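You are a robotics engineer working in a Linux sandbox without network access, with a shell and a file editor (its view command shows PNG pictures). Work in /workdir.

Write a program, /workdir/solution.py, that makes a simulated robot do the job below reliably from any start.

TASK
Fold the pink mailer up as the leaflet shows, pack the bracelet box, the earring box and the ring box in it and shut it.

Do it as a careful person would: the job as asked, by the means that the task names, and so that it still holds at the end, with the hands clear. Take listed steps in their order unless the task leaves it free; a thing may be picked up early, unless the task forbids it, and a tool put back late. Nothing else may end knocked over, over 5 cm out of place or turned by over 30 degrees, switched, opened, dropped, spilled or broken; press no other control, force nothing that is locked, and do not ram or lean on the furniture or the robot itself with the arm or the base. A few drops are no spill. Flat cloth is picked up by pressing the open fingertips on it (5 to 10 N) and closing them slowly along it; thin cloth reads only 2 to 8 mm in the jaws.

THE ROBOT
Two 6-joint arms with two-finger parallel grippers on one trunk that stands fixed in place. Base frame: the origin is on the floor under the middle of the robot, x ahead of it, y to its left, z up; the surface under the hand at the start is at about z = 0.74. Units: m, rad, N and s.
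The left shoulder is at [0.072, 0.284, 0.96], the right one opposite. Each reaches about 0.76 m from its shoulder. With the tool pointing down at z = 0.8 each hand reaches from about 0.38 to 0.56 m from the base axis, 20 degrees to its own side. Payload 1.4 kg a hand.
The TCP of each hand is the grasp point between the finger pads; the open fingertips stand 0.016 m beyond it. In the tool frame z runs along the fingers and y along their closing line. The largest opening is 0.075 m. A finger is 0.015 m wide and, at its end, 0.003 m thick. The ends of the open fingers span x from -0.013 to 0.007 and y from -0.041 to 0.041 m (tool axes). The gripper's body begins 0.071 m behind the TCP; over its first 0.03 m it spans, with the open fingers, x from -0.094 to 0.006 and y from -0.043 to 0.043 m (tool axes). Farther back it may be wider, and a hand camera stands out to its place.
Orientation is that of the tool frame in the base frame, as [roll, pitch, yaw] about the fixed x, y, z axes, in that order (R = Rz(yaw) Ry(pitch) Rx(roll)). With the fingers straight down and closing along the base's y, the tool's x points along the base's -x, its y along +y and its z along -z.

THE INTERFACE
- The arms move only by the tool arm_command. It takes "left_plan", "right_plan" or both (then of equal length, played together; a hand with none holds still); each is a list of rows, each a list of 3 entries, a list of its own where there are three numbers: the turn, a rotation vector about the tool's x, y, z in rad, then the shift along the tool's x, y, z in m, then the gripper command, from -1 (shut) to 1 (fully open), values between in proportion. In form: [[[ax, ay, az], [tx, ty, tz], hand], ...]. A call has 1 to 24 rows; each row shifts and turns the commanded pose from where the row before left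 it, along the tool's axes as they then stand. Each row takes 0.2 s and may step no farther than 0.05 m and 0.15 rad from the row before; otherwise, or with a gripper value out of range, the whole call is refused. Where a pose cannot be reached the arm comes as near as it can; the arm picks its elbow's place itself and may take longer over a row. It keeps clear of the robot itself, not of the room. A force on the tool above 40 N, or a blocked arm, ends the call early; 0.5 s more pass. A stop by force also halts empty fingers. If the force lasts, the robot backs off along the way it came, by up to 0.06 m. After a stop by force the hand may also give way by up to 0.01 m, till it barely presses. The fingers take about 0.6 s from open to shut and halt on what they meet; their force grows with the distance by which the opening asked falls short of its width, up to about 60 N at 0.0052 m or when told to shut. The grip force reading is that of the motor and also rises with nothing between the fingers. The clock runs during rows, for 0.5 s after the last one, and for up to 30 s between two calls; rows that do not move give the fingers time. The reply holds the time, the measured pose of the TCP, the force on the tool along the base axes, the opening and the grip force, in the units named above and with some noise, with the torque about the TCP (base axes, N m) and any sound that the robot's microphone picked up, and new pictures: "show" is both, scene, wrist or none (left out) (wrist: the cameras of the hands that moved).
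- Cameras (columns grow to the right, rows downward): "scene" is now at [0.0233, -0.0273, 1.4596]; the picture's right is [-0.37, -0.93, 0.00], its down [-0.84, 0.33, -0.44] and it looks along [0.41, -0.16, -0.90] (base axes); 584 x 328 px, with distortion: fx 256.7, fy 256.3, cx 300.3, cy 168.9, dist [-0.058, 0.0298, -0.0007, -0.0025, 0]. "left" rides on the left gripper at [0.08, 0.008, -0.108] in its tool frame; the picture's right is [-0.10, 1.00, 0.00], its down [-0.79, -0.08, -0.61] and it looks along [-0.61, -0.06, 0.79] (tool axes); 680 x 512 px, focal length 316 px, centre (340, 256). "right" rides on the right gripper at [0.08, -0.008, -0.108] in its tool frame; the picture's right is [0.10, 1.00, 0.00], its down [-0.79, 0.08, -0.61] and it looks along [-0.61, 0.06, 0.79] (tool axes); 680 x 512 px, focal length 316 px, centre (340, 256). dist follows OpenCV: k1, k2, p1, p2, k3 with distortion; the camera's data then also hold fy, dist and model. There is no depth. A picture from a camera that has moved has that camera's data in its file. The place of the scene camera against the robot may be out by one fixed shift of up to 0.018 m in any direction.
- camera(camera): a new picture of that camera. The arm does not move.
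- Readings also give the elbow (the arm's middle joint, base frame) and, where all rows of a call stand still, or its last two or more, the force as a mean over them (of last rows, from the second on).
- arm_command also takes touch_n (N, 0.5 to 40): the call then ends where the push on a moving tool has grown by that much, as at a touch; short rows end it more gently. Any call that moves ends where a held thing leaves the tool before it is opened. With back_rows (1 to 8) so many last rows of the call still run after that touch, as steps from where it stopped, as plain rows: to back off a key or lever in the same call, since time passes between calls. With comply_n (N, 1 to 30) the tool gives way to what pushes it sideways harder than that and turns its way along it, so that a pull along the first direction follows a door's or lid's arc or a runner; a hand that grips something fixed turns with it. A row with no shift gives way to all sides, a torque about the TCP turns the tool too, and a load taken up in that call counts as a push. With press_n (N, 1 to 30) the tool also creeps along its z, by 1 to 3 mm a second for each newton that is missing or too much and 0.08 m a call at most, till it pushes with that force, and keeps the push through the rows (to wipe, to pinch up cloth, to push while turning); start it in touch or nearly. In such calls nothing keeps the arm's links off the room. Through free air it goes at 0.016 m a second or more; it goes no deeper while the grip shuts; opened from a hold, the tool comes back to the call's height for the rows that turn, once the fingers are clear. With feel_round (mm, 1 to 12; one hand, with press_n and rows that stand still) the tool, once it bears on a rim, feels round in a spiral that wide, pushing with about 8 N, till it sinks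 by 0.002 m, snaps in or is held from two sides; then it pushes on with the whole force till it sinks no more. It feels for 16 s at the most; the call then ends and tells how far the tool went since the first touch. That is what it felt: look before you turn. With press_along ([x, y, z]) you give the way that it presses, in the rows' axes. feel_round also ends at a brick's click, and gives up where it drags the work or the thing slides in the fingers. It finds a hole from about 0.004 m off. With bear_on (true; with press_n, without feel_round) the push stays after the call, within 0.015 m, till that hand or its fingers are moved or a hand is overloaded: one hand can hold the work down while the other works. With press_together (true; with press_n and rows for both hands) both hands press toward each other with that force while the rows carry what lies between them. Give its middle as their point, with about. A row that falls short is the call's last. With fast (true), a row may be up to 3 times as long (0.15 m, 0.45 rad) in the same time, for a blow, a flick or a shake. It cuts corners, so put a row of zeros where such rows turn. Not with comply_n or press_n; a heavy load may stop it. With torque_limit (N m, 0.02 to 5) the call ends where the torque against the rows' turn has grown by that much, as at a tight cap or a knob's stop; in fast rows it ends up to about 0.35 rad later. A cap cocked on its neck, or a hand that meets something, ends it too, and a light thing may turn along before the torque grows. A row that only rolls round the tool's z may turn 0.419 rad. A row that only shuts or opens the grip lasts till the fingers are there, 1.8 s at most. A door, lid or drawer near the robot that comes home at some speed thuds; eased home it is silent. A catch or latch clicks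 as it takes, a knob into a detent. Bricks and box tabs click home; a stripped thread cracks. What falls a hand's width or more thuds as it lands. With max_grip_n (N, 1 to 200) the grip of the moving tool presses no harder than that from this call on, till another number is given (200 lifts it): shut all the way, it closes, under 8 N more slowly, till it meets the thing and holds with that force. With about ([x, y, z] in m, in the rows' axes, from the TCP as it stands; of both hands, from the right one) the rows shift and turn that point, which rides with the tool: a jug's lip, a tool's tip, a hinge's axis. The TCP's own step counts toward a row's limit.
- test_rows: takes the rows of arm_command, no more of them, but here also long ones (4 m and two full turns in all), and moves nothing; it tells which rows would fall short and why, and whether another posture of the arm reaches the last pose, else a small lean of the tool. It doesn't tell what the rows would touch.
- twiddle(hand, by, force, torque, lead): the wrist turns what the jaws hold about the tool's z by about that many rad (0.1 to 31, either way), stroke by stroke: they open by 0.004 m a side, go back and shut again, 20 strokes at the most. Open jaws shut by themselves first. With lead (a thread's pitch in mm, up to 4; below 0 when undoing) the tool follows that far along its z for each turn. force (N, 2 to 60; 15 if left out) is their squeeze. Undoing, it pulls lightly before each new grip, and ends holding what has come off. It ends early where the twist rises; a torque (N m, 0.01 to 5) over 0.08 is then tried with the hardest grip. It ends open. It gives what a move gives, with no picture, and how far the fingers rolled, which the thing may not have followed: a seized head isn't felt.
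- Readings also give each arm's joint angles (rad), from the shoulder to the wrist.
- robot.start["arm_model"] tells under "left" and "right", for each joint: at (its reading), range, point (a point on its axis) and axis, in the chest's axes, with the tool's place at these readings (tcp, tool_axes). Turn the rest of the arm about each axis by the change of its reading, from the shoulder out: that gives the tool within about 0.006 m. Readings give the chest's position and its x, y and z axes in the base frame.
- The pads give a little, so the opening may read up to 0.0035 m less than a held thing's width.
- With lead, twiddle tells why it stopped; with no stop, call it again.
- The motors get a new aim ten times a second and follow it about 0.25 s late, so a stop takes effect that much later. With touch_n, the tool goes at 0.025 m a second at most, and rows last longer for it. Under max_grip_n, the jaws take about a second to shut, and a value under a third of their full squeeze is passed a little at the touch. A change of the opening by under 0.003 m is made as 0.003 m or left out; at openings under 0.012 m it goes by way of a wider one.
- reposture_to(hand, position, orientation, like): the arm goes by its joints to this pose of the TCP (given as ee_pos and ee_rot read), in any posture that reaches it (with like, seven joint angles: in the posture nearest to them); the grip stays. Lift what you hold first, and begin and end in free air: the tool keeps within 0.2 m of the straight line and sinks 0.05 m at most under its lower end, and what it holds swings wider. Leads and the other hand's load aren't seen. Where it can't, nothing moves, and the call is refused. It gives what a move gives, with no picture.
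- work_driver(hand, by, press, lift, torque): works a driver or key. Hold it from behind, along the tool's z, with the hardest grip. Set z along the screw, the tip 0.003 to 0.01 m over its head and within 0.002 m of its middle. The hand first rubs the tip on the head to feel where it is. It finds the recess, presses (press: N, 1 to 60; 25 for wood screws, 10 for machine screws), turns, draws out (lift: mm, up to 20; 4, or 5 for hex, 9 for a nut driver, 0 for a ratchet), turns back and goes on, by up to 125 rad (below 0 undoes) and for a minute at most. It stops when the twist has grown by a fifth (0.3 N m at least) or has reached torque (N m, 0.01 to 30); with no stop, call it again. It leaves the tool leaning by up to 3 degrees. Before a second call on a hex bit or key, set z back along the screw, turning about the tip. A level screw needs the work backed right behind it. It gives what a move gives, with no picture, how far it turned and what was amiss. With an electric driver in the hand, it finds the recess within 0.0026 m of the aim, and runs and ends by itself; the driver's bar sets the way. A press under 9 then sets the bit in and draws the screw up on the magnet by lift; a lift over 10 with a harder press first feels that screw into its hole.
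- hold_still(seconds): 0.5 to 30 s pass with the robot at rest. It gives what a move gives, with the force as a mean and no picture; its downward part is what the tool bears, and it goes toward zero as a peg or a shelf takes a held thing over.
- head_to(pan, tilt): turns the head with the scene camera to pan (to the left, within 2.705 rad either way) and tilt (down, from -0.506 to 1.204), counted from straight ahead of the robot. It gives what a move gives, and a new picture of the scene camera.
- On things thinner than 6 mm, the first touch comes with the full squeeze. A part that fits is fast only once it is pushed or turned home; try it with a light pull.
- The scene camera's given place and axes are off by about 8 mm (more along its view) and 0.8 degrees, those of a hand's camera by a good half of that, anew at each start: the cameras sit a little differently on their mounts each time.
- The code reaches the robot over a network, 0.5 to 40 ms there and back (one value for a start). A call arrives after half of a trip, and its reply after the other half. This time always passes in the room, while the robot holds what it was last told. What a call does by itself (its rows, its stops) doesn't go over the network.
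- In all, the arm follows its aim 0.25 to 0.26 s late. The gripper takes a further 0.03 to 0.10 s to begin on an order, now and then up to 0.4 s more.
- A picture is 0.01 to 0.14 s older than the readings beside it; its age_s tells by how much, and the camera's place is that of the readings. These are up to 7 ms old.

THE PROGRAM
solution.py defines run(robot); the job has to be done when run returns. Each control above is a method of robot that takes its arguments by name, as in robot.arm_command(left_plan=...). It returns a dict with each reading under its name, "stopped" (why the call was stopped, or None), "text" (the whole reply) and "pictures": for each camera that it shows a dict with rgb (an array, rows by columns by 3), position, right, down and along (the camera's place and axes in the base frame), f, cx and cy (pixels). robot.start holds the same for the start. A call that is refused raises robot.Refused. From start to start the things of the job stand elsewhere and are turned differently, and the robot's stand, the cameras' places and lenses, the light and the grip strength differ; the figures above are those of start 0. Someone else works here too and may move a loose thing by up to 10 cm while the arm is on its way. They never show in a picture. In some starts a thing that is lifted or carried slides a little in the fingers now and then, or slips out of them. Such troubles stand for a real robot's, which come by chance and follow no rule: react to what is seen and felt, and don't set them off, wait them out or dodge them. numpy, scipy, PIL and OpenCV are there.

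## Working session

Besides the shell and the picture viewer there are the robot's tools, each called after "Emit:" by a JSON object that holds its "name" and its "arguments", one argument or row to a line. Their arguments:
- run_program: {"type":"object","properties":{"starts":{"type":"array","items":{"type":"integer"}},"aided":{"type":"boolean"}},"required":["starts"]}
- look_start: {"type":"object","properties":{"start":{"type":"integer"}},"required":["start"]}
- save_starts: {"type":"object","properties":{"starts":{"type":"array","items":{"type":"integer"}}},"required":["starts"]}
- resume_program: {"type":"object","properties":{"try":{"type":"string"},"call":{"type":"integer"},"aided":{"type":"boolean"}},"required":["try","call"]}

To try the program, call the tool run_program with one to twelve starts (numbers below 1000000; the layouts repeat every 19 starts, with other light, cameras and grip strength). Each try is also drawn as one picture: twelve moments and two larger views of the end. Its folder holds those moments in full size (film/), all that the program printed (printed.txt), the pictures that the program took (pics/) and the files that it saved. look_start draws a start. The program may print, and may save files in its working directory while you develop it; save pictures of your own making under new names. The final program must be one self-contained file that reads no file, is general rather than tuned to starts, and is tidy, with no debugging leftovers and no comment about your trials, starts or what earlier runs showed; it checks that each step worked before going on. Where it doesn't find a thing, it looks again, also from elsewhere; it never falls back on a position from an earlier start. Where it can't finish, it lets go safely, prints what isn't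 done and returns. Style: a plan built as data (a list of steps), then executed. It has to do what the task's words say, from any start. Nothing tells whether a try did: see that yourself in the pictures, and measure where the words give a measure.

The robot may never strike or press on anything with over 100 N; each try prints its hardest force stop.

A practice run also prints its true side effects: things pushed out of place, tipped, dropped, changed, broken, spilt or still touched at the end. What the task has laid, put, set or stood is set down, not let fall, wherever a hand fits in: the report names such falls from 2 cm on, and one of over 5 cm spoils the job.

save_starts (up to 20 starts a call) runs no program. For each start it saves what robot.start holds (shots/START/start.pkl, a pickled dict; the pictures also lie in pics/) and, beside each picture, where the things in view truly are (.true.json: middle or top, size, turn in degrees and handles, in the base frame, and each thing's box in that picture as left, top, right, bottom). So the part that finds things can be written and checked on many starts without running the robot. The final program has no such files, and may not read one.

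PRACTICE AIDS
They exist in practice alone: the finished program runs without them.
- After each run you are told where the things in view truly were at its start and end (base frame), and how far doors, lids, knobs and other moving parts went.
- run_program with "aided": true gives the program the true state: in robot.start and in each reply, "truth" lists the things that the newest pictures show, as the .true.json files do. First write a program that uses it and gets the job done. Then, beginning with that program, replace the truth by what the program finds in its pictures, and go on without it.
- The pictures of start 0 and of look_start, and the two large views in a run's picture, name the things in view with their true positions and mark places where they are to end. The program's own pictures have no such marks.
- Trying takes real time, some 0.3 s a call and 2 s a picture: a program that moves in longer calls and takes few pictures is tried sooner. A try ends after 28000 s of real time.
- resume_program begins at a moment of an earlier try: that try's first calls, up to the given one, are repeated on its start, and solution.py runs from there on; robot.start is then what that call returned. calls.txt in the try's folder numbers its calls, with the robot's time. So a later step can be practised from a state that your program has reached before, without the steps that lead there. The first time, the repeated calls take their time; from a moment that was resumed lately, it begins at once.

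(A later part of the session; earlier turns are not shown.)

```bash
cd /workdir; ls; ls dev; wc -l dev/*.py; ls runs | tail -20
```

```text
__pycache__
dev
pics
runs
shots
solution.py
start0
ana.py
arm1.py
arm2.py
arm3.py
arm4.py
ba.py
ba2.py
core.py
crop.py
devlib.py
dry.py
e1.py
e10.py
e11.py
e12.py
e13.py
e14.py
e15.py
e16.py
e17.py
e18.py
e19.py
e2.py
e20.py
e21.py
e22.py
e23.py
e24.py
e25.py
e26.py
e27.py
e28.py
e29.py
e3.py
e30.py
e31.py
e32.py
e33.py
e4.py
e5.py
e6.py
e7.py
e8.py
e9.py
f2
flt
folds.py
folds_old1.py
folds_old2.py
g1.py
g2.py
g3.py
g4.py
geo.py
geo1.py
handpic.py
keep.py
kin.py
l1.py
l10.py
l11.py
l2.py
l3.py
l4.py
l5.py
l6.py
l7.py
l8.py
l9.py
lib0.py
loc.py
mk.py
mk.sh
mont.py
panels.py
rect.py
sim.py
stiff.py
tip1.py
tops.py
tr.py
vis0.py
    17 dev/ana.py
    14 dev/arm1.py
    29 dev/arm2.py
    10 dev/arm3.py
    28 dev/arm4.py
    22 dev/ba.py
    59 dev/ba2.py
   291 dev/core.py
    17 dev/crop.py
   220 dev/devlib.py
    39 dev/dry.py
    16 dev/e1.py
    12 dev/e10.py
    18 dev/e11.py
    20 dev/e12.py
     7 dev/e13.py
    19 dev/e14.py
     9 dev/e15.py
    13 dev/e16.py
    25 dev/e17.py
    13 dev/e18.py
     9 dev/e19.py
    15 dev/e2.py
     8 dev/e20.py
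     9 dev/e21.py
     7 dev/e22.py
     8 dev/e23.py
     5 dev/e24.py
     3 dev/e25.py
     7 dev/e26.py
    13 dev/e27.py
     8 dev/e28.py
    14 dev/e29.py
    13 dev/e3.py
    11 dev/e30.py
    23 dev/e31.py
    14 dev/e32.py
     6 dev/e33.py
    13 dev/e4.py
    14 dev/e5.py
     8 dev/e6.py
    17 dev/e7.py
    20 dev/e8.py
    13 dev/e9.py
   121 dev/folds.py
   145 dev/folds_old1.py
   143 dev/folds_old2.py
    11 dev/g1.py
    15 dev/g2.py
    11 dev/g3.py
    13 dev/g4.py
    60 dev/geo.py
    24 dev/geo1.py
    21 dev/handpic.py
    24 dev/keep.py
    48 dev/kin.py
     3 dev/l1.py
     3 dev/l10.py
     6 dev/l11.py
    23 dev/l2.py
     4 dev/l3.py
     4 dev/l4.py
     5 dev/l5.py
     4 dev/l6.py
     4 dev/l7.py
     5 dev/l8.py
     7 dev/l9.py
    62 dev/lib0.py
    16 dev/loc.py
    13 dev/mk.py
    16 dev/mont.py
    39 dev/panels.py
    19 dev/rect.py
   154 dev/sim.py
    21 dev/stiff.py
    21 dev/tip1.py
    14 dev/tops.py
     9 dev/tr.py
    89 dev/vis0.py
  2333 total
041_start13
042_start13
043_start13
044_start13
045_start13
046_start13
047_start13
048_start13
049_start13
050_start13
051_start13
052_start13
053_start13
054_start13
055_start13
056_start13
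057_start13
058_start13
059_start13
060_start13
```

```bash
cd /workdir/dev; cat core.py
```

```text
import cv2
import numpy as np
from scipy.ndimage import map_coordinates
from scipy.optimize import least_squares
from scipy.spatial.transform import Rotation

TABLE = 740.0
CARD = 3.0
DOWN = np.diag([-1.0, 1.0, -1.0])
UP = np.array([0.0, 0.0, 1.0])
JOINTS = [0, 1, 3, 4, 5, 6]


class Trouble(Exception):
    """A step could not be finished."""


# ---------------------------------------------------------------- geometry

def vec(*values):
    return np.array(values, float)


def unit(v):
    return v / (np.linalg.norm(v, axis=-1, keepdims=True) + 1e-12)


def turn(axis, degrees):
    """Rotation matrix about a unit axis."""
    x, y, z = axis
    k = np.array([[0, -z, y], [z, 0, -x], [-y, x, 0]], float)
    a = np.radians(degrees)
    return np.eye(3) + np.sin(a) * k + (1 - np.cos(a)) * k @ k


def rx(degrees):
    return turn((1, 0, 0), degrees)


def ry(degrees):
    return turn((0, 1, 0), degrees)


def rz(degrees):
    return turn((0, 0, 1), degrees)


def exp_rot(v):
    """Rotation matrix of a rotation vector in degrees."""
    size = np.linalg.norm(v)
    return turn(v / size, size) if size > 1e-9 else np.eye(3)


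def log_rot(rot):
    """Rotation vector, in degrees, of a rotation matrix."""
    return np.degrees(Rotation.from_matrix(rot).as_rotvec())


class Pose:
    """A rigid frame: its origin and its axes."""

    def __init__(self, at, rot):
        self.at, self.rot = np.array(at, float), rot

    def __matmul__(self, other):
        if isinstance(other, Pose):
            return Pose(self.at + self.rot @ other.at, self.rot @ other.rot)
        return np.asarray(other, float) @ self.rot.T + self.at

    def inverse(self):
        return Pose(-self.rot.T @ self.at, self.rot.T)

    def shifted(self, by):
        return Pose(self.at + by, self.rot)

    def nudged(self, change):
        return Pose(self.at + change[:3], exp_rot(change[3:6]) @ self.rot)

    def change_to(self, other):
        return np.r_[other.at - self.at, log_rot(other.rot @ self.rot.T)]


def on_table(x, y, yaw):
    return Pose((x, y, TABLE), rz(yaw))


# ---------------------------------------------------------------- pictures

class View:
    """One picture, with the camera's place and what the pixels look like."""

    def __init__(self, picture):
        axes = np.c_[picture['right'], picture['down'], picture['along']]
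        self.given = Pose(1000 * np.array(picture['position']), Rotation.from_matrix(axes).as_matrix())
        self.pose = self.given
        self.focal = vec(picture['f'], picture.get('fy', picture['f']))
        self.centre = vec(picture['cx'], picture['cy']) - 0.5
        self.dist = np.array(picture.get('dist', np.zeros(5)), float)
        self.rgb = cv2.GaussianBlur(np.asarray(picture['rgb'], np.float32), (0, 0), 0.6)
        logs = np.log(self.rgb + 6)
        self.pink = logs[..., 0] + logs[..., 2] - 2 * logs[..., 1]
        self.light = self.rgb.mean(2)

    def project(self, points, pose=None):
        pose = pose or self.pose
        c = (points - pose.at) @ pose.rot
        x, y = (c[:, :2] / np.maximum(c[:, 2:], 1.0)).T
        k1, k2, p1, p2, k3 = self.dist
        r = np.minimum(x * x + y * y, 3.0)
        s = 1 + k1 * r + k2 * r ** 2 + k3 * r ** 3
        return self.centre + self.focal * np.c_[x * s + 2 * p1 * x * y + p2 * (r + 2 * x * x),
                                                y * s + 2 * p2 * x * y + p1 * (r + 2 * y * y)]


def sample(image, pixels):
    return map_coordinates(image, [pixels[..., 1], pixels[..., 0]], order=1, cval=np.nan)


# ---------------------------------------------------------------- the flat blank

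OUTLINE = [[(-116.8, 12), (-116.8, 89)], [(-114.4, 95), (-112.5, 117.3), (-98.9, 141.5), (-62, 141.5)],
           [(-57.6, 144), (-57.6, 154)], [(-53.7, 156), (-50.7, 218.5)], [(-49, 218.8), (-41, 218.8)],
           [(-17, 218.8), (17, 218.8)], [(41, 218.8), (49, 218.8)], [(50.7, 218.5), (53.7, 156)],
           [(57.6, 154), (57.6, 144)], [(62, 141.5), (98.9, 141.5), (112.7, 117.3), (114.4, 95)],
           [(122.2, 94.4), (129.3, 105.7), (140.4, 116.5), (153.6, 126.1), (165.8, 133.2), (201.6, 133.3), (219.7, 82.5)],
           [(230, 77), (261.3, 77), (270.6, 73.6), (277.1, 67.7), (281.1, 58.6), (281.1, 0)]]


def outline_points(step=4.0):
    points, normals = [], []
    for line in OUTLINE:
        for a, b in zip(np.array(line, float), np.array(line[1:], float)):
            count = max(1, int(np.linalg.norm(b - a) / step))
            dx, dy = unit(b - a)
            for s in (np.arange(count) + 0.5) / count:
                x, y = a + s * (b - a)
                points += [(x, y, CARD), (x, -y, CARD)]
                normals += [(-dy, dx, 0), (-dy, -dx, 0)]
    return np.array(points), np.array(normals)


def pink_edges(view, pixels, normals, reach):
    """Where pink ends along each normal, within reach pixels: (found, offsets)."""
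    steps = np.arange(-reach - 8, reach + 9)
    spots = pixels[:, None] + steps[None, :, None] * normals[:, None]
    pink, light = sample(view.pink, spots), sample(view.light, spots)
    middle = np.arange(8, 9 + 2 * reach)

    def mean(values, first, last):
        return sum(values[:, middle + j] for j in range(first, last + 1)) / (last - first + 1)

    inside = mean(pink, -4, -2)
    fall = mean(pink, -2, -1) - mean(pink, 1, 2)
    likely = (inside > 0.2) & (inside - mean(pink, 5, 8) > 0.25) & (mean(light, 5, 8) > 0.6 * mean(light, -4, -2))
    score = np.where(likely, fall, -1) - 0.002 * np.abs(steps[middle])
    best, rows = score.argmax(1), np.arange(len(pixels))
    found = (score[rows, best] > 0.08) & (best > 0) & (best < 2 * reach)
    a, b, c = (fall[rows, np.clip(best, 1, 2 * reach - 1) + j] for j in (-1, 0, 1))
    return found, best - reach + np.clip(np.nan_to_num(0.5 * (a - c) / (a - 2 * b + c - 1e-9)), -0.7, 0.7)


def camera_from_blank(view, guess, reaches=(40, 30, 20, 12, 6, 4, 3, 3)):
    """The camera's pose in the flat blank's frame and how well it is known, or None."""
    points, outward = outline_points()
    pose = guess
    for reach in reaches:
        pixels = view.project(points, pose)
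        along = view.project(points + np.cross(outward, UP), pose) - pixels
        normals = unit(np.c_[along[:, 1], -along[:, 0]])
        normals *= np.sign(((view.project(points + outward, pose) - pixels) * normals).sum(1))[:, None]
        found, offsets = pink_edges(view, pixels, normals, reach)
        if found.sum() < 40:
            return None
        seen, normals = (pixels + offsets[:, None] * normals)[found], normals[found]

        def misfit(change):
            gaps = ((view.project(points[found], pose.nudged(change)) - seen) * normals).sum(1)
            return np.r_[gaps, reach * change * np.repeat([0.02, 0.035], 3)]

        fit = least_squares(misfit, np.zeros(6), loss='cauchy', f_scale=max(0.5, reach / 5),
                            x_scale=np.repeat([3, 0.6], 3), max_nfev=15)
        pose = pose.nudged(fit.x)
    if np.median(np.abs(fit.fun[:-6])) > 0.45:
        return None
    return pose, np.linalg.inv(fit.jac.T @ fit.jac)


def find_fingertips(view, expected):
    """The pixels of the two fingertips, which are dark and point up the picture."""
    tips = []
    for u, v in expected.astype(int) - 30:
        patch = cv2.resize(view.light[v:v + 60, u:u + 60], None, fx=4, fy=4, interpolation=cv2.INTER_CUBIC)
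        level = np.percentile(patch, (3, 65)).mean()
        _, labels, stats, _ = cv2.connectedComponentsWithStats((patch < level).astype(np.uint8))
        rows, columns = np.nonzero(labels == 1 + stats[1:, 4].argmax())
        tips.append((u + (columns[rows < rows.min() + 10].mean() + 0.5) / 4 - 0.5, v + rows.min() / 4 - 0.5))
    return np.array(tips)


# ---------------------------------------------------------------- the arms

class Arm:
    """One arm: its kinematics, the errors of its readings, and the pose it was last told."""

    MASSES = vec(0, 1.2, 1.0, 0.45, 0.4, 0.7)
    SAG = vec(0, 0.04, 0.11, 0.53, 0.25, -0.6)
    SPREAD = vec(0.5, 0.7, 0.4, 4, 4, 4, 20, 20, 10, 4, 4, 5, 0.4, 0.4, 0.3)

    def __init__(self, side, start):
        model = start['arm_model'][side]
        chest = Pose(1000 * np.array(start['chest position']), np.array(start['chest axes'], float).T)
        self.side, self.sign = side, 1 if side == 'left' else -1
        self.zero = np.degrees(model['at'])[JOINTS]
        self.limits = np.degrees(model['range'])[JOINTS]
        self.points = chest @ (1000 * np.array(model['point'])[JOINTS])
        self.axes = unit(np.array(model['axis'])[JOINTS] @ chest.rot.T)
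        tool_axes = Rotation.from_matrix(np.array(model['tool_axes']).T).as_matrix()
        self.tool = chest @ Pose(1000 * np.array(model['tcp']), tool_axes)
        self.errors = np.zeros(15)
        self.take(start)
        self.told, self.opening = self.read, 75.0
        self.mount = self.read.inverse() @ View(start['pictures'][side]).given

    def take(self, reply):
        rot = Rotation.from_euler('xyz', reply[self.side + '_ee_rot']).as_matrix()
        self.read = Pose(1000 * np.array(reply[self.side + '_ee_pos']), rot)
        self.joints = np.degrees(reply[self.side + '_joint angles'])[JOINTS]
        self.width = 1000 * reply[self.side + '_width']
        self.force = np.array(reply[self.side + '_wrist_force'])
        self.torque = np.array(reply[self.side + '_torque'])

    def chain(self, joints):
        """The tool's pose by the book, with each joint's point and axis."""
        frame, points, axes = Pose((0, 0, 0), np.eye(3)), [], []
        for point, axis, angle in zip(self.points, self.axes, joints - self.zero):
            points.append(frame @ point)
            axes.append(frame.rot @ axis)
            rot = turn(axis, angle)
            frame = frame @ Pose(point - rot @ point, rot)
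        return frame @ self.tool, np.array(points), np.array(axes)

    def corrected(self, read, joints, errors=None):
        """Where the tool truly is when it reads so."""
        errors = self.errors if errors is None else errors
        book, points, axes = self.chain(joints)
        centres = np.r_[(points[:4] + points[1:5]) / 2, [points[5], book @ (-40, 0, -100)]]
        weights = np.cumsum(self.MASSES[::-1])[::-1]
        moments = np.cumsum((self.MASSES[:, None] * centres)[::-1], 0)[::-1] - weights[:, None] * points
        torques = -9.81e-3 * (moments[:, 1] * axes[:, 0] - moments[:, 0] * axes[:, 1])
        bent = self.chain(joints + errors[:6] + self.SAG * torques)[0]
        return Pose(read.at + bent.at - book.at + errors[6:9], bent.rot @ book.rot.T @ read.rot)

    def camera(self, tool, errors=None):
        errors = self.errors if errors is None else errors
        return tool @ self.mount.nudged(errors[9:])

    @property
    def pose(self):
        return self.corrected(self.read, self.joints)

    def solve(self, goal, joints):
        """Joint readings that truly put the tool at goal, and the distance left."""
        for _ in range(40):
            book, points, axes = self.chain(joints)
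            gap = self.corrected(book, joints).change_to(goal) * (1, 1, 1, 3, 3, 3)
            if np.linalg.norm(gap) < 0.05:
                break
            slope = np.r_[np.radians(np.cross(axes, book.at - points)).T, 3 * axes.T]
            step = slope.T @ np.linalg.solve(slope @ slope.T + 0.01 * np.eye(6), gap)
            joints = np.clip(joints + step * min(1, 20 / np.abs(step).max()), *self.limits.T)
        return joints, np.linalg.norm(gap)

    def calibrate(self, sights, blank):
        """Fit the reading errors to sights of the flat blank and of the fingertips."""
        def misfit(errors):
            gaps = [errors / self.SPREAD]
            for view, read, joints, width, seen, spread, tips in sights:
                tool = self.corrected(read, joints, errors)
                gap = seen.change_to(blank.inverse() @ self.camera(tool, errors))
                gaps.append(np.linalg.solve(np.linalg.cholesky(spread + np.diag([0.8] * 3 + [0.03] * 3)), gap))
                gaps.append(1.5 * (view.project(fingertips(width), self.mount.nudged(errors[9:])) - tips).ravel())
            return np.concatenate(gaps)

        fit = least_squares(misfit, self.errors, loss='soft_l1', f_scale=2.0, x_scale=self.SPREAD, max_nfev=20)
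        self.errors = fit.x
        return np.sqrt(np.mean(fit.fun ** 2))


def fingertips(width):
    """The corners of the two fingertips that the hand's camera sees, in the tool frame."""
    return np.array([(6.1, side * (width / 2 + 1.65), 15.5) for side in (1, -1)])
```

```bash
cd /workdir/dev; cat panels.py devlib.py
```

```text
# ---------------------------------------------------------------- the mailer's panels
# name: (parent, a point of its crease, the way it points when flat, outline when flat)
def sheet(x0, x1, y0, y1):
    return [(x0, y0), (x1, y0), (x1, y1), (x0, y1)]


def mailer_panels():
    ear = [(59.3, 89.8), (114.7, 89.8), (112.7, 117), (99, 141.5), (62, 141.5), (59.3, 138.5)]
    wing = [(120, 81.7), (219.7, 81.7), (201.6, 133.3), (165.8, 133.2), (153.6, 126.1), (140.4, 116.5),
            (129.3, 105.7), (122.2, 94.4)]
    tuck = [(227.4, 77), (261.3, 77), (270.6, 73.6), (277.1, 67.7), (281.1, 58.6)]
    panels = {'base': (None, (0, 0), (1, 0), sheet(-56.6, 56.6, -93.3, 93.3)),
              'front wall': ('base', (-56.6, 0), (-1, 0), sheet(-116.8, -56.6, -89.8, 89.8)),
              'back wall': ('base', (56.6, 0), (1, 0), sheet(56.6, 117.5, -89.8, 89.8)),
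              'lid': ('back wall', (117.5, 0), (1, 0), sheet(117.5, 227.4, -81.7, 81.7)),
              'tuck flap': ('lid', (227.4, 0), (1, 0), tuck + [(x, -y) for x, y in tuck[::-1]])}
    for side, s in (('left', 1), ('right', -1)):
        for name, parent, crease, outline in (
                ('front ear', 'front wall', (-87, 89.8), [(-x, y) for x, y in ear]),
                ('back ear', 'back wall', (87, 89.8), ear),
                ('lid wing', 'lid', (170, 81.7), wing),
                ('outer wall', 'base', (0, 93.3), sheet(-57.4, 57.4, 93.3, 154.3)),
                ('wall top', side + ' outer wall', (0, 154.3), sheet(-53.7, 53.7, 154.3, 161)),
                ('inner wall', side + ' wall top', (0, 161), [(-53.7, 161), (53.7, 161), (50.7, 218.8), (-50.7, 218.8)])):
            panels[side + ' ' + name] = (parent, (crease[0], s * crease[1]), (0, s), [(x, s * y) for x, y in outline])
    return {name: (parent, vec(*crease, CARD / 2), vec(*way, 0), np.array(outline, float))
            for name, (parent, crease, way, outline) in panels.items()}


PANELS = mailer_panels()


def unfold(angles):
    """Each panel's pose in the mailer's frame, for these crease angles."""
    poses = {}
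    for name, (parent, crease, way, _) in PANELS.items():
        rot = turn(np.cross(way, UP), angles.get(name, 0.0))
        poses[name] = poses[parent] @ Pose(crease - rot @ crease, rot) if parent else Pose((0, 0, 0), np.eye(3))
    return poses

# ================= development harness
import re, pickle, base64, sys, time
np.set_printoptions(precision=1,suppress=True,linewidth=200)
LOG=[]
STD=('time_s','_ee_','_wrist_force','_torque','_width','_grip_force','_joint angles','_elbow','chest','head pan','joints allow','still pressing','stops so far','mean force')
def extra(o): return ' | '.join(l[:130] for l in o['text'].split('\n') if not any(s in l.split(':')[0] for s in STD))
SHORT={'left':'L','right':'R','front':'f','back':'b','ear':'e','wall':'','outer':'o','inner':'i','top':'t','lid':'lid','wing':'w','tuck':'tuck','flap':''}
def angles(o):
    T=o.get('truth',[])
    return ' '.join(sorted('%s=%.0f'%(''.join(SHORT[w] for w in t['name'].split()[2:]).replace('lidw','w'),t['now']) for t in T if 'now' in t and abs(t['now'])>1.5))+''.join(' M%.0f,%.0f,%.0f %.0f t%.0f'%(*(1e3*np.array(t['centre'])),t['yaw']+90,t['tilt']) for t in T if t['name']=='pink mailer')
KP={'left inner wall':(0,191.1),'right inner wall':(0,-191.1),'left wall top':(0,157.8),'right wall top':(0,-157.8),'left front ear':(-85.6,114.9),'right front ear':(-85.6,-114.9),'left back ear':(85.6,114.9),'right back ear':(85.6,-114.9),'front wall':(-86.5,0),'back wall':(87.3,0),'left outer wall':(0,124),'right outer wall':(0,-124)}
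def true_mailer(o):
    d={t['name']:t for t in o['truth']}
    if 'pink mailer' not in d: return None
    m=d['pink mailer'];A=[0];B=[complex(*m['centre'][:2])*1e3]
    for k,v in {'left outer wall':93.3j,'right outer wall':-93.3j,'front wall':-56.6,'back wall':56.6}.items():
        if 'pink mailer '+k in d: A.append(v);B.append(complex(*d['pink mailer '+k]['pivot'][:2])*1e3)
    a=np.array(A,complex);b=np.array(B);r=((b-b.mean())*(a-a.mean()).conj()).sum()+2e4*np.exp(1j*np.radians(m['yaw']+90));r/=abs(r);c=b.mean()-r*a.mean()
    return on_table(c.real,c.imag,np.degrees(np.angle(r)))
class Rig:
    def __init__(s,robot):
        s.robot=robot; s.mailer=on_table(0,0,0); s.quiet=False; s.tips={}; s.aims={}; s.angle={}
        s.L,s.R=s.arms=[Arm(k,robot.start) for k in('left','right')] if STATE is None else pickle.loads(base64.b64decode(STATE))[0]
        s.local=robot.start.get('local')
        if s.local: s.mailer=true_mailer(robot.start)
        if STATE is not None:
            s.mailer=pickle.loads(base64.b64decode(STATE))[1]
            for a in s.arms: a.take(robot.start)
    def call(s,name,after=None,**kw):
        o=getattr(s.robot,name)(**kw)
        if 'left_ee_pos' in o:
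            for a in s.arms: a.take(o)
        if after: after(o)
        s.angle.update({t['name'][12:]:t['now'] for t in o.get('truth',[]) if 'now' in t and o.get('pictures')})
        d={k:v for k,v in o.items() if k not in('pictures','arm_model')}
        d['cams']={c:{a:b for a,b in p.items() if a!='rgb'} for c,p in o.get('pictures',{}).items()}
        LOG.append(d); s.save(); return o
    def save(s):
        if s.local: return
        LOG[-1]['state']=[{k:(dict(at=v.at,rot=v.rot) if isinstance(v,Pose) else v) for k,v in a.__dict__.items()} for a in s.arms],dict(at=s.mailer.at,rot=s.mailer.rot)
        pickle.dump(LOG,open('log.pkl','wb'))
    def poses(s,ways,step,twist):
        """way: list of (point in mailer frame, rot in mailer frame, tool point, opening, force)"""
        out={a:[] for a in ways};Q={a:a.joints for a in ways};OP={a:a.opening for a in ways}
        for a in ways: s.aims.setdefault(a,(a.corrected(a.told,a.joints),np.zeros(3)))
        for j in range(max(map(len,ways.values()))):
            seg={};n=1
            for arm,way in ways.items():
                w=way[j] if j<len(way) else None
                if w is None: continue
                cur,f0=s.aims[arm];p,rot,tp,o2=w[:4]; f=s.mailer.rot@np.array(w[4],float) if len(w)>4 else np.zeros(3); tp=np.array(tp,float); OP[arm]=OP[arm] if o2 is None else o2
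                rot=cur.rot if rot is None else s.mailer.rot@rot
                p0=cur@tp; p=p0 if p is None else s.mailer@p; a=log_rot(rot@cur.rot.T);seg[arm]=cur,f0,f,tp,p0,p,a
                n=int(max(n,np.ceil((np.linalg.norm(p-p0)+np.radians(np.linalg.norm(a))*np.linalg.norm(tp))/step-1e-3),np.ceil(np.linalg.norm(a)/twist-1e-3),np.ceil(np.linalg.norm(f-f0)/6)))
            for arm in ways:
                if arm not in seg: out[arm]+=[(out[arm][-1][0] if out[arm] else arm.told,OP[arm])]*n;continue
                cur,f0,f,tp,p0,p,a=seg[arm]
                for i in range(1,n+1):
                    R=exp_rot(a*i/n)@cur.rot; g=Pose(p0+(p-p0)*i/n-R@tp,R)
                    q,e=arm.solve(g,Q[arm]);Q[arm]=q
                    if e>1: print('   IK miss',arm.side,round(e),q)
                    _,P,A=arm.chain(q);dq=np.degrees(np.cross(A,(g@tp-P)/1e3)@(f0+(f-f0)*i/n)/KJ)
                    out[arm].append((arm.chain(q+dq)[0],OP[arm]))
                s.aims[arm]=g,f; s.tips[arm]=(tp,s.mailer.inverse()@p)
        return out
    def move(s,ways,step=30,twist=7,show=None,tag='',**kw):
        P=s.poses(ways,step,twist);aims={a:s.aims[a] for a in ways};n=len(next(iter(P.values())))
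        nxt=0
        while nxt<n:
            i=nxt;nxt=i+24;args=dict(kw)
            for a in P:
                rows=[]
                for pose,op in P[a][i:i+24]:
                    d=a.told.inverse()@pose; rows.append([np.radians(log_rot(d.rot)).tolist(),(d.at/1e3).tolist(),float(op/37.5-1)]); a.told,a.opening=pose,op
                args[a.side+'_plan']=rows
                if 'press_n' in kw: args['press_along']=(a.told.rot.T@kw.get('press_along',-UP)).tolist()
            if show and i+24>=n: args['show']=show
            def after(o):
                for a in s.arms:
                    if o['stopped']: a.told=a.read; s.aims.pop(a,None); a.stale=True; s.stops=getattr(s,'stops',0)+1
            o=s.call('arm_command',after,**args); ex=extra(o)
            if not s.quiet and (i+24>=n or o['stopped']) or ex:
                line='%d %s'%(len(LOG)+BASE,tag)
                for a in P:
                    tp,goal=s.tips.get(a,(vec(0,0,16),0)); at=s.mailer.inverse()@(a.pose@tp)
                    I=lambda v:','.join('%d'%round(x) for x in v);line+=' %s(%s) e(%s) F(%s) w%.0f'%(a.side[0],I(at),I(at-goal),I(s.mailer.rot.T@a.force),a.width)
                print(line,angles(o) if 'show' in args or s.local else '',ex,s.local.contacts() if s.local else '')
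            if o['stopped'] and 'held thing left' in ex and not kw.get('carrying'):
                nxt=min(n-1,i+int(re.search(r'in row (\d+)',ex).group(1))-1);s.aims.update(aims);s.stops_=getattr(s,'stops_',0)+1
                if s.stops_<40: continue
            if o['stopped'] or 'out of reach' in ex:
                if 'out of reach' in ex and not s.local: raise Trouble('short')
                break
        return o
    def resync(s,*arms):
        for a in arms:
            a.told=a.read;a.stale=False;s.aims.pop(a,None);t=time.time()
            o=s.call('reposture_to',hand=a.side,position=(a.told.at/1e3).tolist(),orientation=Rotation.from_matrix(a.told.rot).as_euler('xyz').tolist(),like=np.insert(np.radians(a.joints),2,0).tolist())
    def go(s,arm,*way,**kw): return s.move({arm:way},**kw)
    def track(s):
        o=s.robot.reply() if s.local else s.look()
        if true_mailer(o): s.mailer=true_mailer(o)
        s.angle.update({t['name'][12:]:t['now'] for t in o['truth'] if 'now' in t})
    def look(s,cam='scene',track=True):
        o=s.call('camera',camera=cam); print(len(LOG)+BASE,'look',angles(o))
        if track and 'dry' not in o and true_mailer(o): s.mailer=true_mailer(o); s.save()
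        return o
    def calibrate(s):
        s.mailer=true_mailer(s.robot.start); s.quiet=True
        blank=s.mailer; c=blank@(40,0,0); s.mailer=on_table(min(c[0],380),c[1]/3,0)
        park=lambda a:((-120,a.sign*380,240),DOWN,TIP,75)
        s.move({a:[park(a)] for a in s.arms})
        for a in s.arms:
            g=a.sign;sights=[]
            for p,tilt,lean,roll in [((0,60,150),0,0,0),((20,120,110),40,-10,0),((-40,60,130),10,-25,-70),((-10,30,130),0,0,-30),((-20,60,120),25,-5,70),((-30,80,100),30,-30,10)]:
                o=s.go(a,(vec(*p)*(1,g,1),ry(lean)@rx(-g*tilt)@rz(g*roll)@DOWN,TIP,75),None,show='wrist')
                if 'dry' in o: continue
                v=View(o['pictures'][a.side]); f=camera_from_blank(v,blank.inverse()@a.camera(a.pose))
                if f is None: print('no fit');continue
                sights.append((v,a.read,a.joints,a.width,*f,find_fingertips(v,v.project(fingertips(a.width),a.mount))))
                r=a.calibrate(sights,blank)
            print(a.side,'cal',len(sights) and round(r,2),a.errors)
            s.go(a,park(a))
        s.mailer=blank; s.quiet=False; s.save()
TIP=vec(0,0,16)
def finger(side,w,x=0): return vec(x,side*w/2,16)
def park(g,*arms): g.move({a:[(g.mailer.inverse()@vec(250,a.sign*380,960),g.mailer.rot.T@DOWN,TIP,75)] for a in arms},step=40)
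def bye(g): g.robot.head_to(pan=2.5,tilt=0)
def press(g,spots,N,tag='press'):
    """spots: arm -> (point, rot, tool point, opening); lowers each till it bears N; gives the depths"""
    at=lambda d:{a:[(vec(*w[0])-d[a]*UP,*w[1:]),None,None] for a,w in spots.items()}
    q=g.quiet;g.quiet=True
    g.move(at({a:-6 for a in spots}),step=20);free={a:a.force[2] for a in spots};depth={a:N/3-1 for a in spots}
    for i in range(5):
        g.move(at(depth),step=4);F={a:a.force[2]-free[a] for a in spots}
        off=[a for a in spots if not N-2.5<F[a]<N+4]
        if not off: break
        for a in off: depth[a]+=np.clip((N-F[a])/3,-3,3)
    g.quiet=q;print(len(LOG)+BASE,tag,i,*['%s d%.1f F%.0f z%.1f'%(a.side[0],depth[a],F[a],(g.mailer.inverse()@(a.pose@spots[a][2]))[2]-spots[a][0][2]) for a in spots])
    return depth
def tip_at(g,a,tp=TIP): return g.mailer.inverse()@(a.pose@tp)
STAGES,TWIST,PN=((14,8),(44,14)),4,17
def pinch(g,arm,c,u,T0,r,phi=42,a=5,grip=8,show=None,N=18,lean=-1.2):
    u=vec(*u,0);c=vec(*c,3)-a*u;B=int(np.sign(T0[:,1]@u));k=np.cross(u,UP)
    T=lambda phi: turn(k,phi)@T0
    w=min(75,r+a+6);A=lambda w: finger(-B,w);up=-T0[:,2];c=c+6*abs(T0[2,0])*UP;c0=c
    def say(tag):
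        p,q=tip_at(g,arm,finger(-B,arm.width))-c0,tip_at(g,arm,finger(B,arm.width))-c0
        print('  ',len(LOG)+BASE,tag,'A %.1f z%.1f B %.1f z%.1f w-r %.1f F %.0f %.0f'%(p@u-a,p[2],q@u-a-r,q[2],arm.width-r,g.mailer.rot.T@arm.force@u,arm.force[2]),'tq %.2f'%(g.mailer.rot@k@LOG[-1].get(arm.side+'_torque',vec(0,0,0))),'grip %.0f'%LOG[-1][arm.side+'_grip_force'])
    g.go(arm,(c+40*up,T(lean),A(w),w),tag='above')
    c=c-UP*press(g,{arm:(c,T(lean),A(w),w)},N)[arm];say('press')
    if show: g.go(arm,None,show=show)
    g.go(arm,(c,None,A(w),0),tag='shut',max_grip_n=grip);g.go(arm,None,None,None);say('shut')
    ok=arm.width>r-1
    if ok:
        c=c+u*(w-r-a)/2;w=r+a
        g.go(arm,(c,T(4),A(w),0),twist=.45,tag='ease',max_grip_n=grip);say('ease')
        for f,F in STAGES:
            g.go(arm,(c-f/20*UP,T(f),A(w),0),twist=TWIST,tag='roll',show=show,max_grip_n=F);say('roll %d %s'%(f,angles(LOG[-1]).split('M')[0] if show else ''))
            if arm.width<r-6: phi=f;break
    else: phi=0
    global PINCHED;PINCHED=phi>20
    g.go(arm,(c,None,A(w),75),None,None,(c+12*UP,None,A(w),75),(c+35*up,T(phi/3),A(w),75),(c+60*up,T(0),A(w),75),tag='off',max_grip_n=200)
def grasp_side(g,P,show=None):
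    s=P.sign;n=P.side;i0=g.angle.get(n+' inner wall',16);R=aim(s,180,90,50);low=min(finger(1,30),finger(-1,30),key=lambda f:(R@f)[2])
    p=vec(0,arc((0,s*161),(0,s),57.8,i0)[1],7);at=unfold({n+' outer wall':2,n+' wall top':6,n+' inner wall':32})[n+' inner wall']@(0,s*200,1.5)
    g.go(P,(p+(0,s*25,50),R,low,30),(p+(0,s*12,0),R,low,30),tag='at')
    g.go(P,(p-(0,s*7,0),R,low,30),(at,R,TIP,30),step=8,tag='in')
    g.go(P,(at,R,TIP,0),None,max_grip_n=40,tag='grip',show=show);g.grasp=P,at,R,p,low
def carry(g,M1,show=None):
    P,at,R,p,low=g.grasp;M0=g.mailer;D=M0.change_to(M1);k=int(np.ceil(np.linalg.norm(D[:3])/15+np.linalg.norm(D[3:])/4))
    g.go(P,*[(q@at,q.rot@R,TIP,0) for q in(M0.inverse()@M0.nudged(D*i/k) for i in range(1,k+1))],tag='carry',show=show);g.mailer=M1
def release_side(g):
    P,at,R,p,low=g.grasp;s=P.sign
    g.go(P,(at,R,TIP,30),(p-(0,s*5,0),R,low,30),(p+(0,s*14,0),R,low,30),(p+(0,s*25,60),R,low,30),max_grip_n=200,step=12,tag='off')

def face(c,u,roll,r,th,w,down=0,pitch=0,off=0):
    u=vec(*u,0);c=vec(*c,1.5-down);k=np.cross(u,UP);d=turn(k,th)@u
    return (c+r*d+off*np.cross(k,d),turn(k,th-90)@rz(roll)@ry(-pitch)@DOWN,TIP,w)
def now(o,name):
    return next((t['now'] for t in o.get('truth',[]) if t['name']=='pink mailer '+name),None)
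KJ=vec(100,250,100,20,17,10)
def load(g,a):
    """force at the tool point from the joints' lag, mailer axes"""
    q=a.joints.copy()
    for _ in range(6):
        b,P,A=a.chain(q);q=q+np.linalg.solve(np.r_[np.radians(np.cross(A,b.at-P)).T,A.T],b.change_to(a.told))
    b,P,A=a.chain(a.joints);J=np.cross(A,(b@g.tips[a][0]-P)/1e3);tau=KJ*np.radians(q-a.joints);W=1/vec(1,2,1.5,.2,.15,.1)
    return g.mailer.rot.T@np.linalg.lstsq(J*W[:,None],tau*W,rcond=None)[0]
def aim(s,cam,az,tilt):
    """hand of side s: camera toward azimuth cam, then leaning by tilt toward azimuth az (90 = outward, 180 = to the robot)"""
    return turn(rz(s*az)@vec(0,1,0),tilt)@rz(s*cam-180)@DOWN
def arc(c,u,r,a,off=0):
    u=vec(*u,0);a=np.radians(a)
    return vec(*c,1.5)+r*(np.cos(a)*u+np.sin(a)*UP)+off*(np.sin(a)*u-np.cos(a)*UP)
def ip(a,*pairs): return float(np.interp(a,pairs[::2],pairs[1::2]))

def nrm(u,a,F,radial=0):
    """force along the panel's normal at fold angle a, plus some toward the crease"""
    u=vec(*u,0);a=np.radians(a);return F*(np.cos(a)*UP-np.sin(a)*u)-radial*(np.cos(a)*u+np.sin(a)*UP)
def moment(a,length,rest=0):
    peak=max(a,rest/.58+10.5);return .11*length*(10.5+.075*(peak-10.5))*np.clip((a-rest)/(peak-rest),0,1)

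def against(name,angles,point,rot,force=(0,0,0),opening=0,finger_side=0):
    """a fingertip against the outer face of a panel, at a point of the flat blank"""
    P=unfold(angles)[name];n=rot.T@P.rot[:,2]
    tip=finger(finger_side,opening+3) if finger_side else TIP
    return (P@(*point,-6*abs(n[0])-(1.5 if finger_side else 3)*abs(n[1])),rot,tip,opening,P.rot@np.array(force,float))
def hold(g,H,x,y,T,N=12,brace=(0,0)):
    up=-T[:,2];p=vec(x,y,3+6*abs(T[2,0])+3*abs(T[2,1]));q=g.quiet;g.quiet=True
    g.go(H,(p+80*up,T,TIP,0),(p+10*up+6*UP,T,TIP,0),(p+4*UP,T,TIP,0),(p+UP,T,TIP,0,(0,0,-5)),None);g.quiet=q
    bear(g,H,N,brace);g.held=(H,p,T)
def bear(g,H,N,brace=(0,0),rows=9):
    _,P,A=H.chain(H.joints);J=np.cross(A,(H.pose@TIP-P)/1e3);f=g.mailer.rot@vec(*brace,-1)
    d=unit(unit(J.T@(J@f/KJ))+FF*unit(f))
    g.go(H,*[None]*rows,press_n=float(N*d@f),press_along=d,bear_on=True,tag='hold')
FF=1
def unhold(g):
    H,p,T=g.held;g.held=None;q=g.quiet;g.quiet=True;g.go(H,(p+18*UP,T,TIP,0),(p+15*UP-35*T[:,2],T,TIP,0),(p+65*UP-35*T[:,2],T,TIP,0));g.resync(H);g.quiet=q
```

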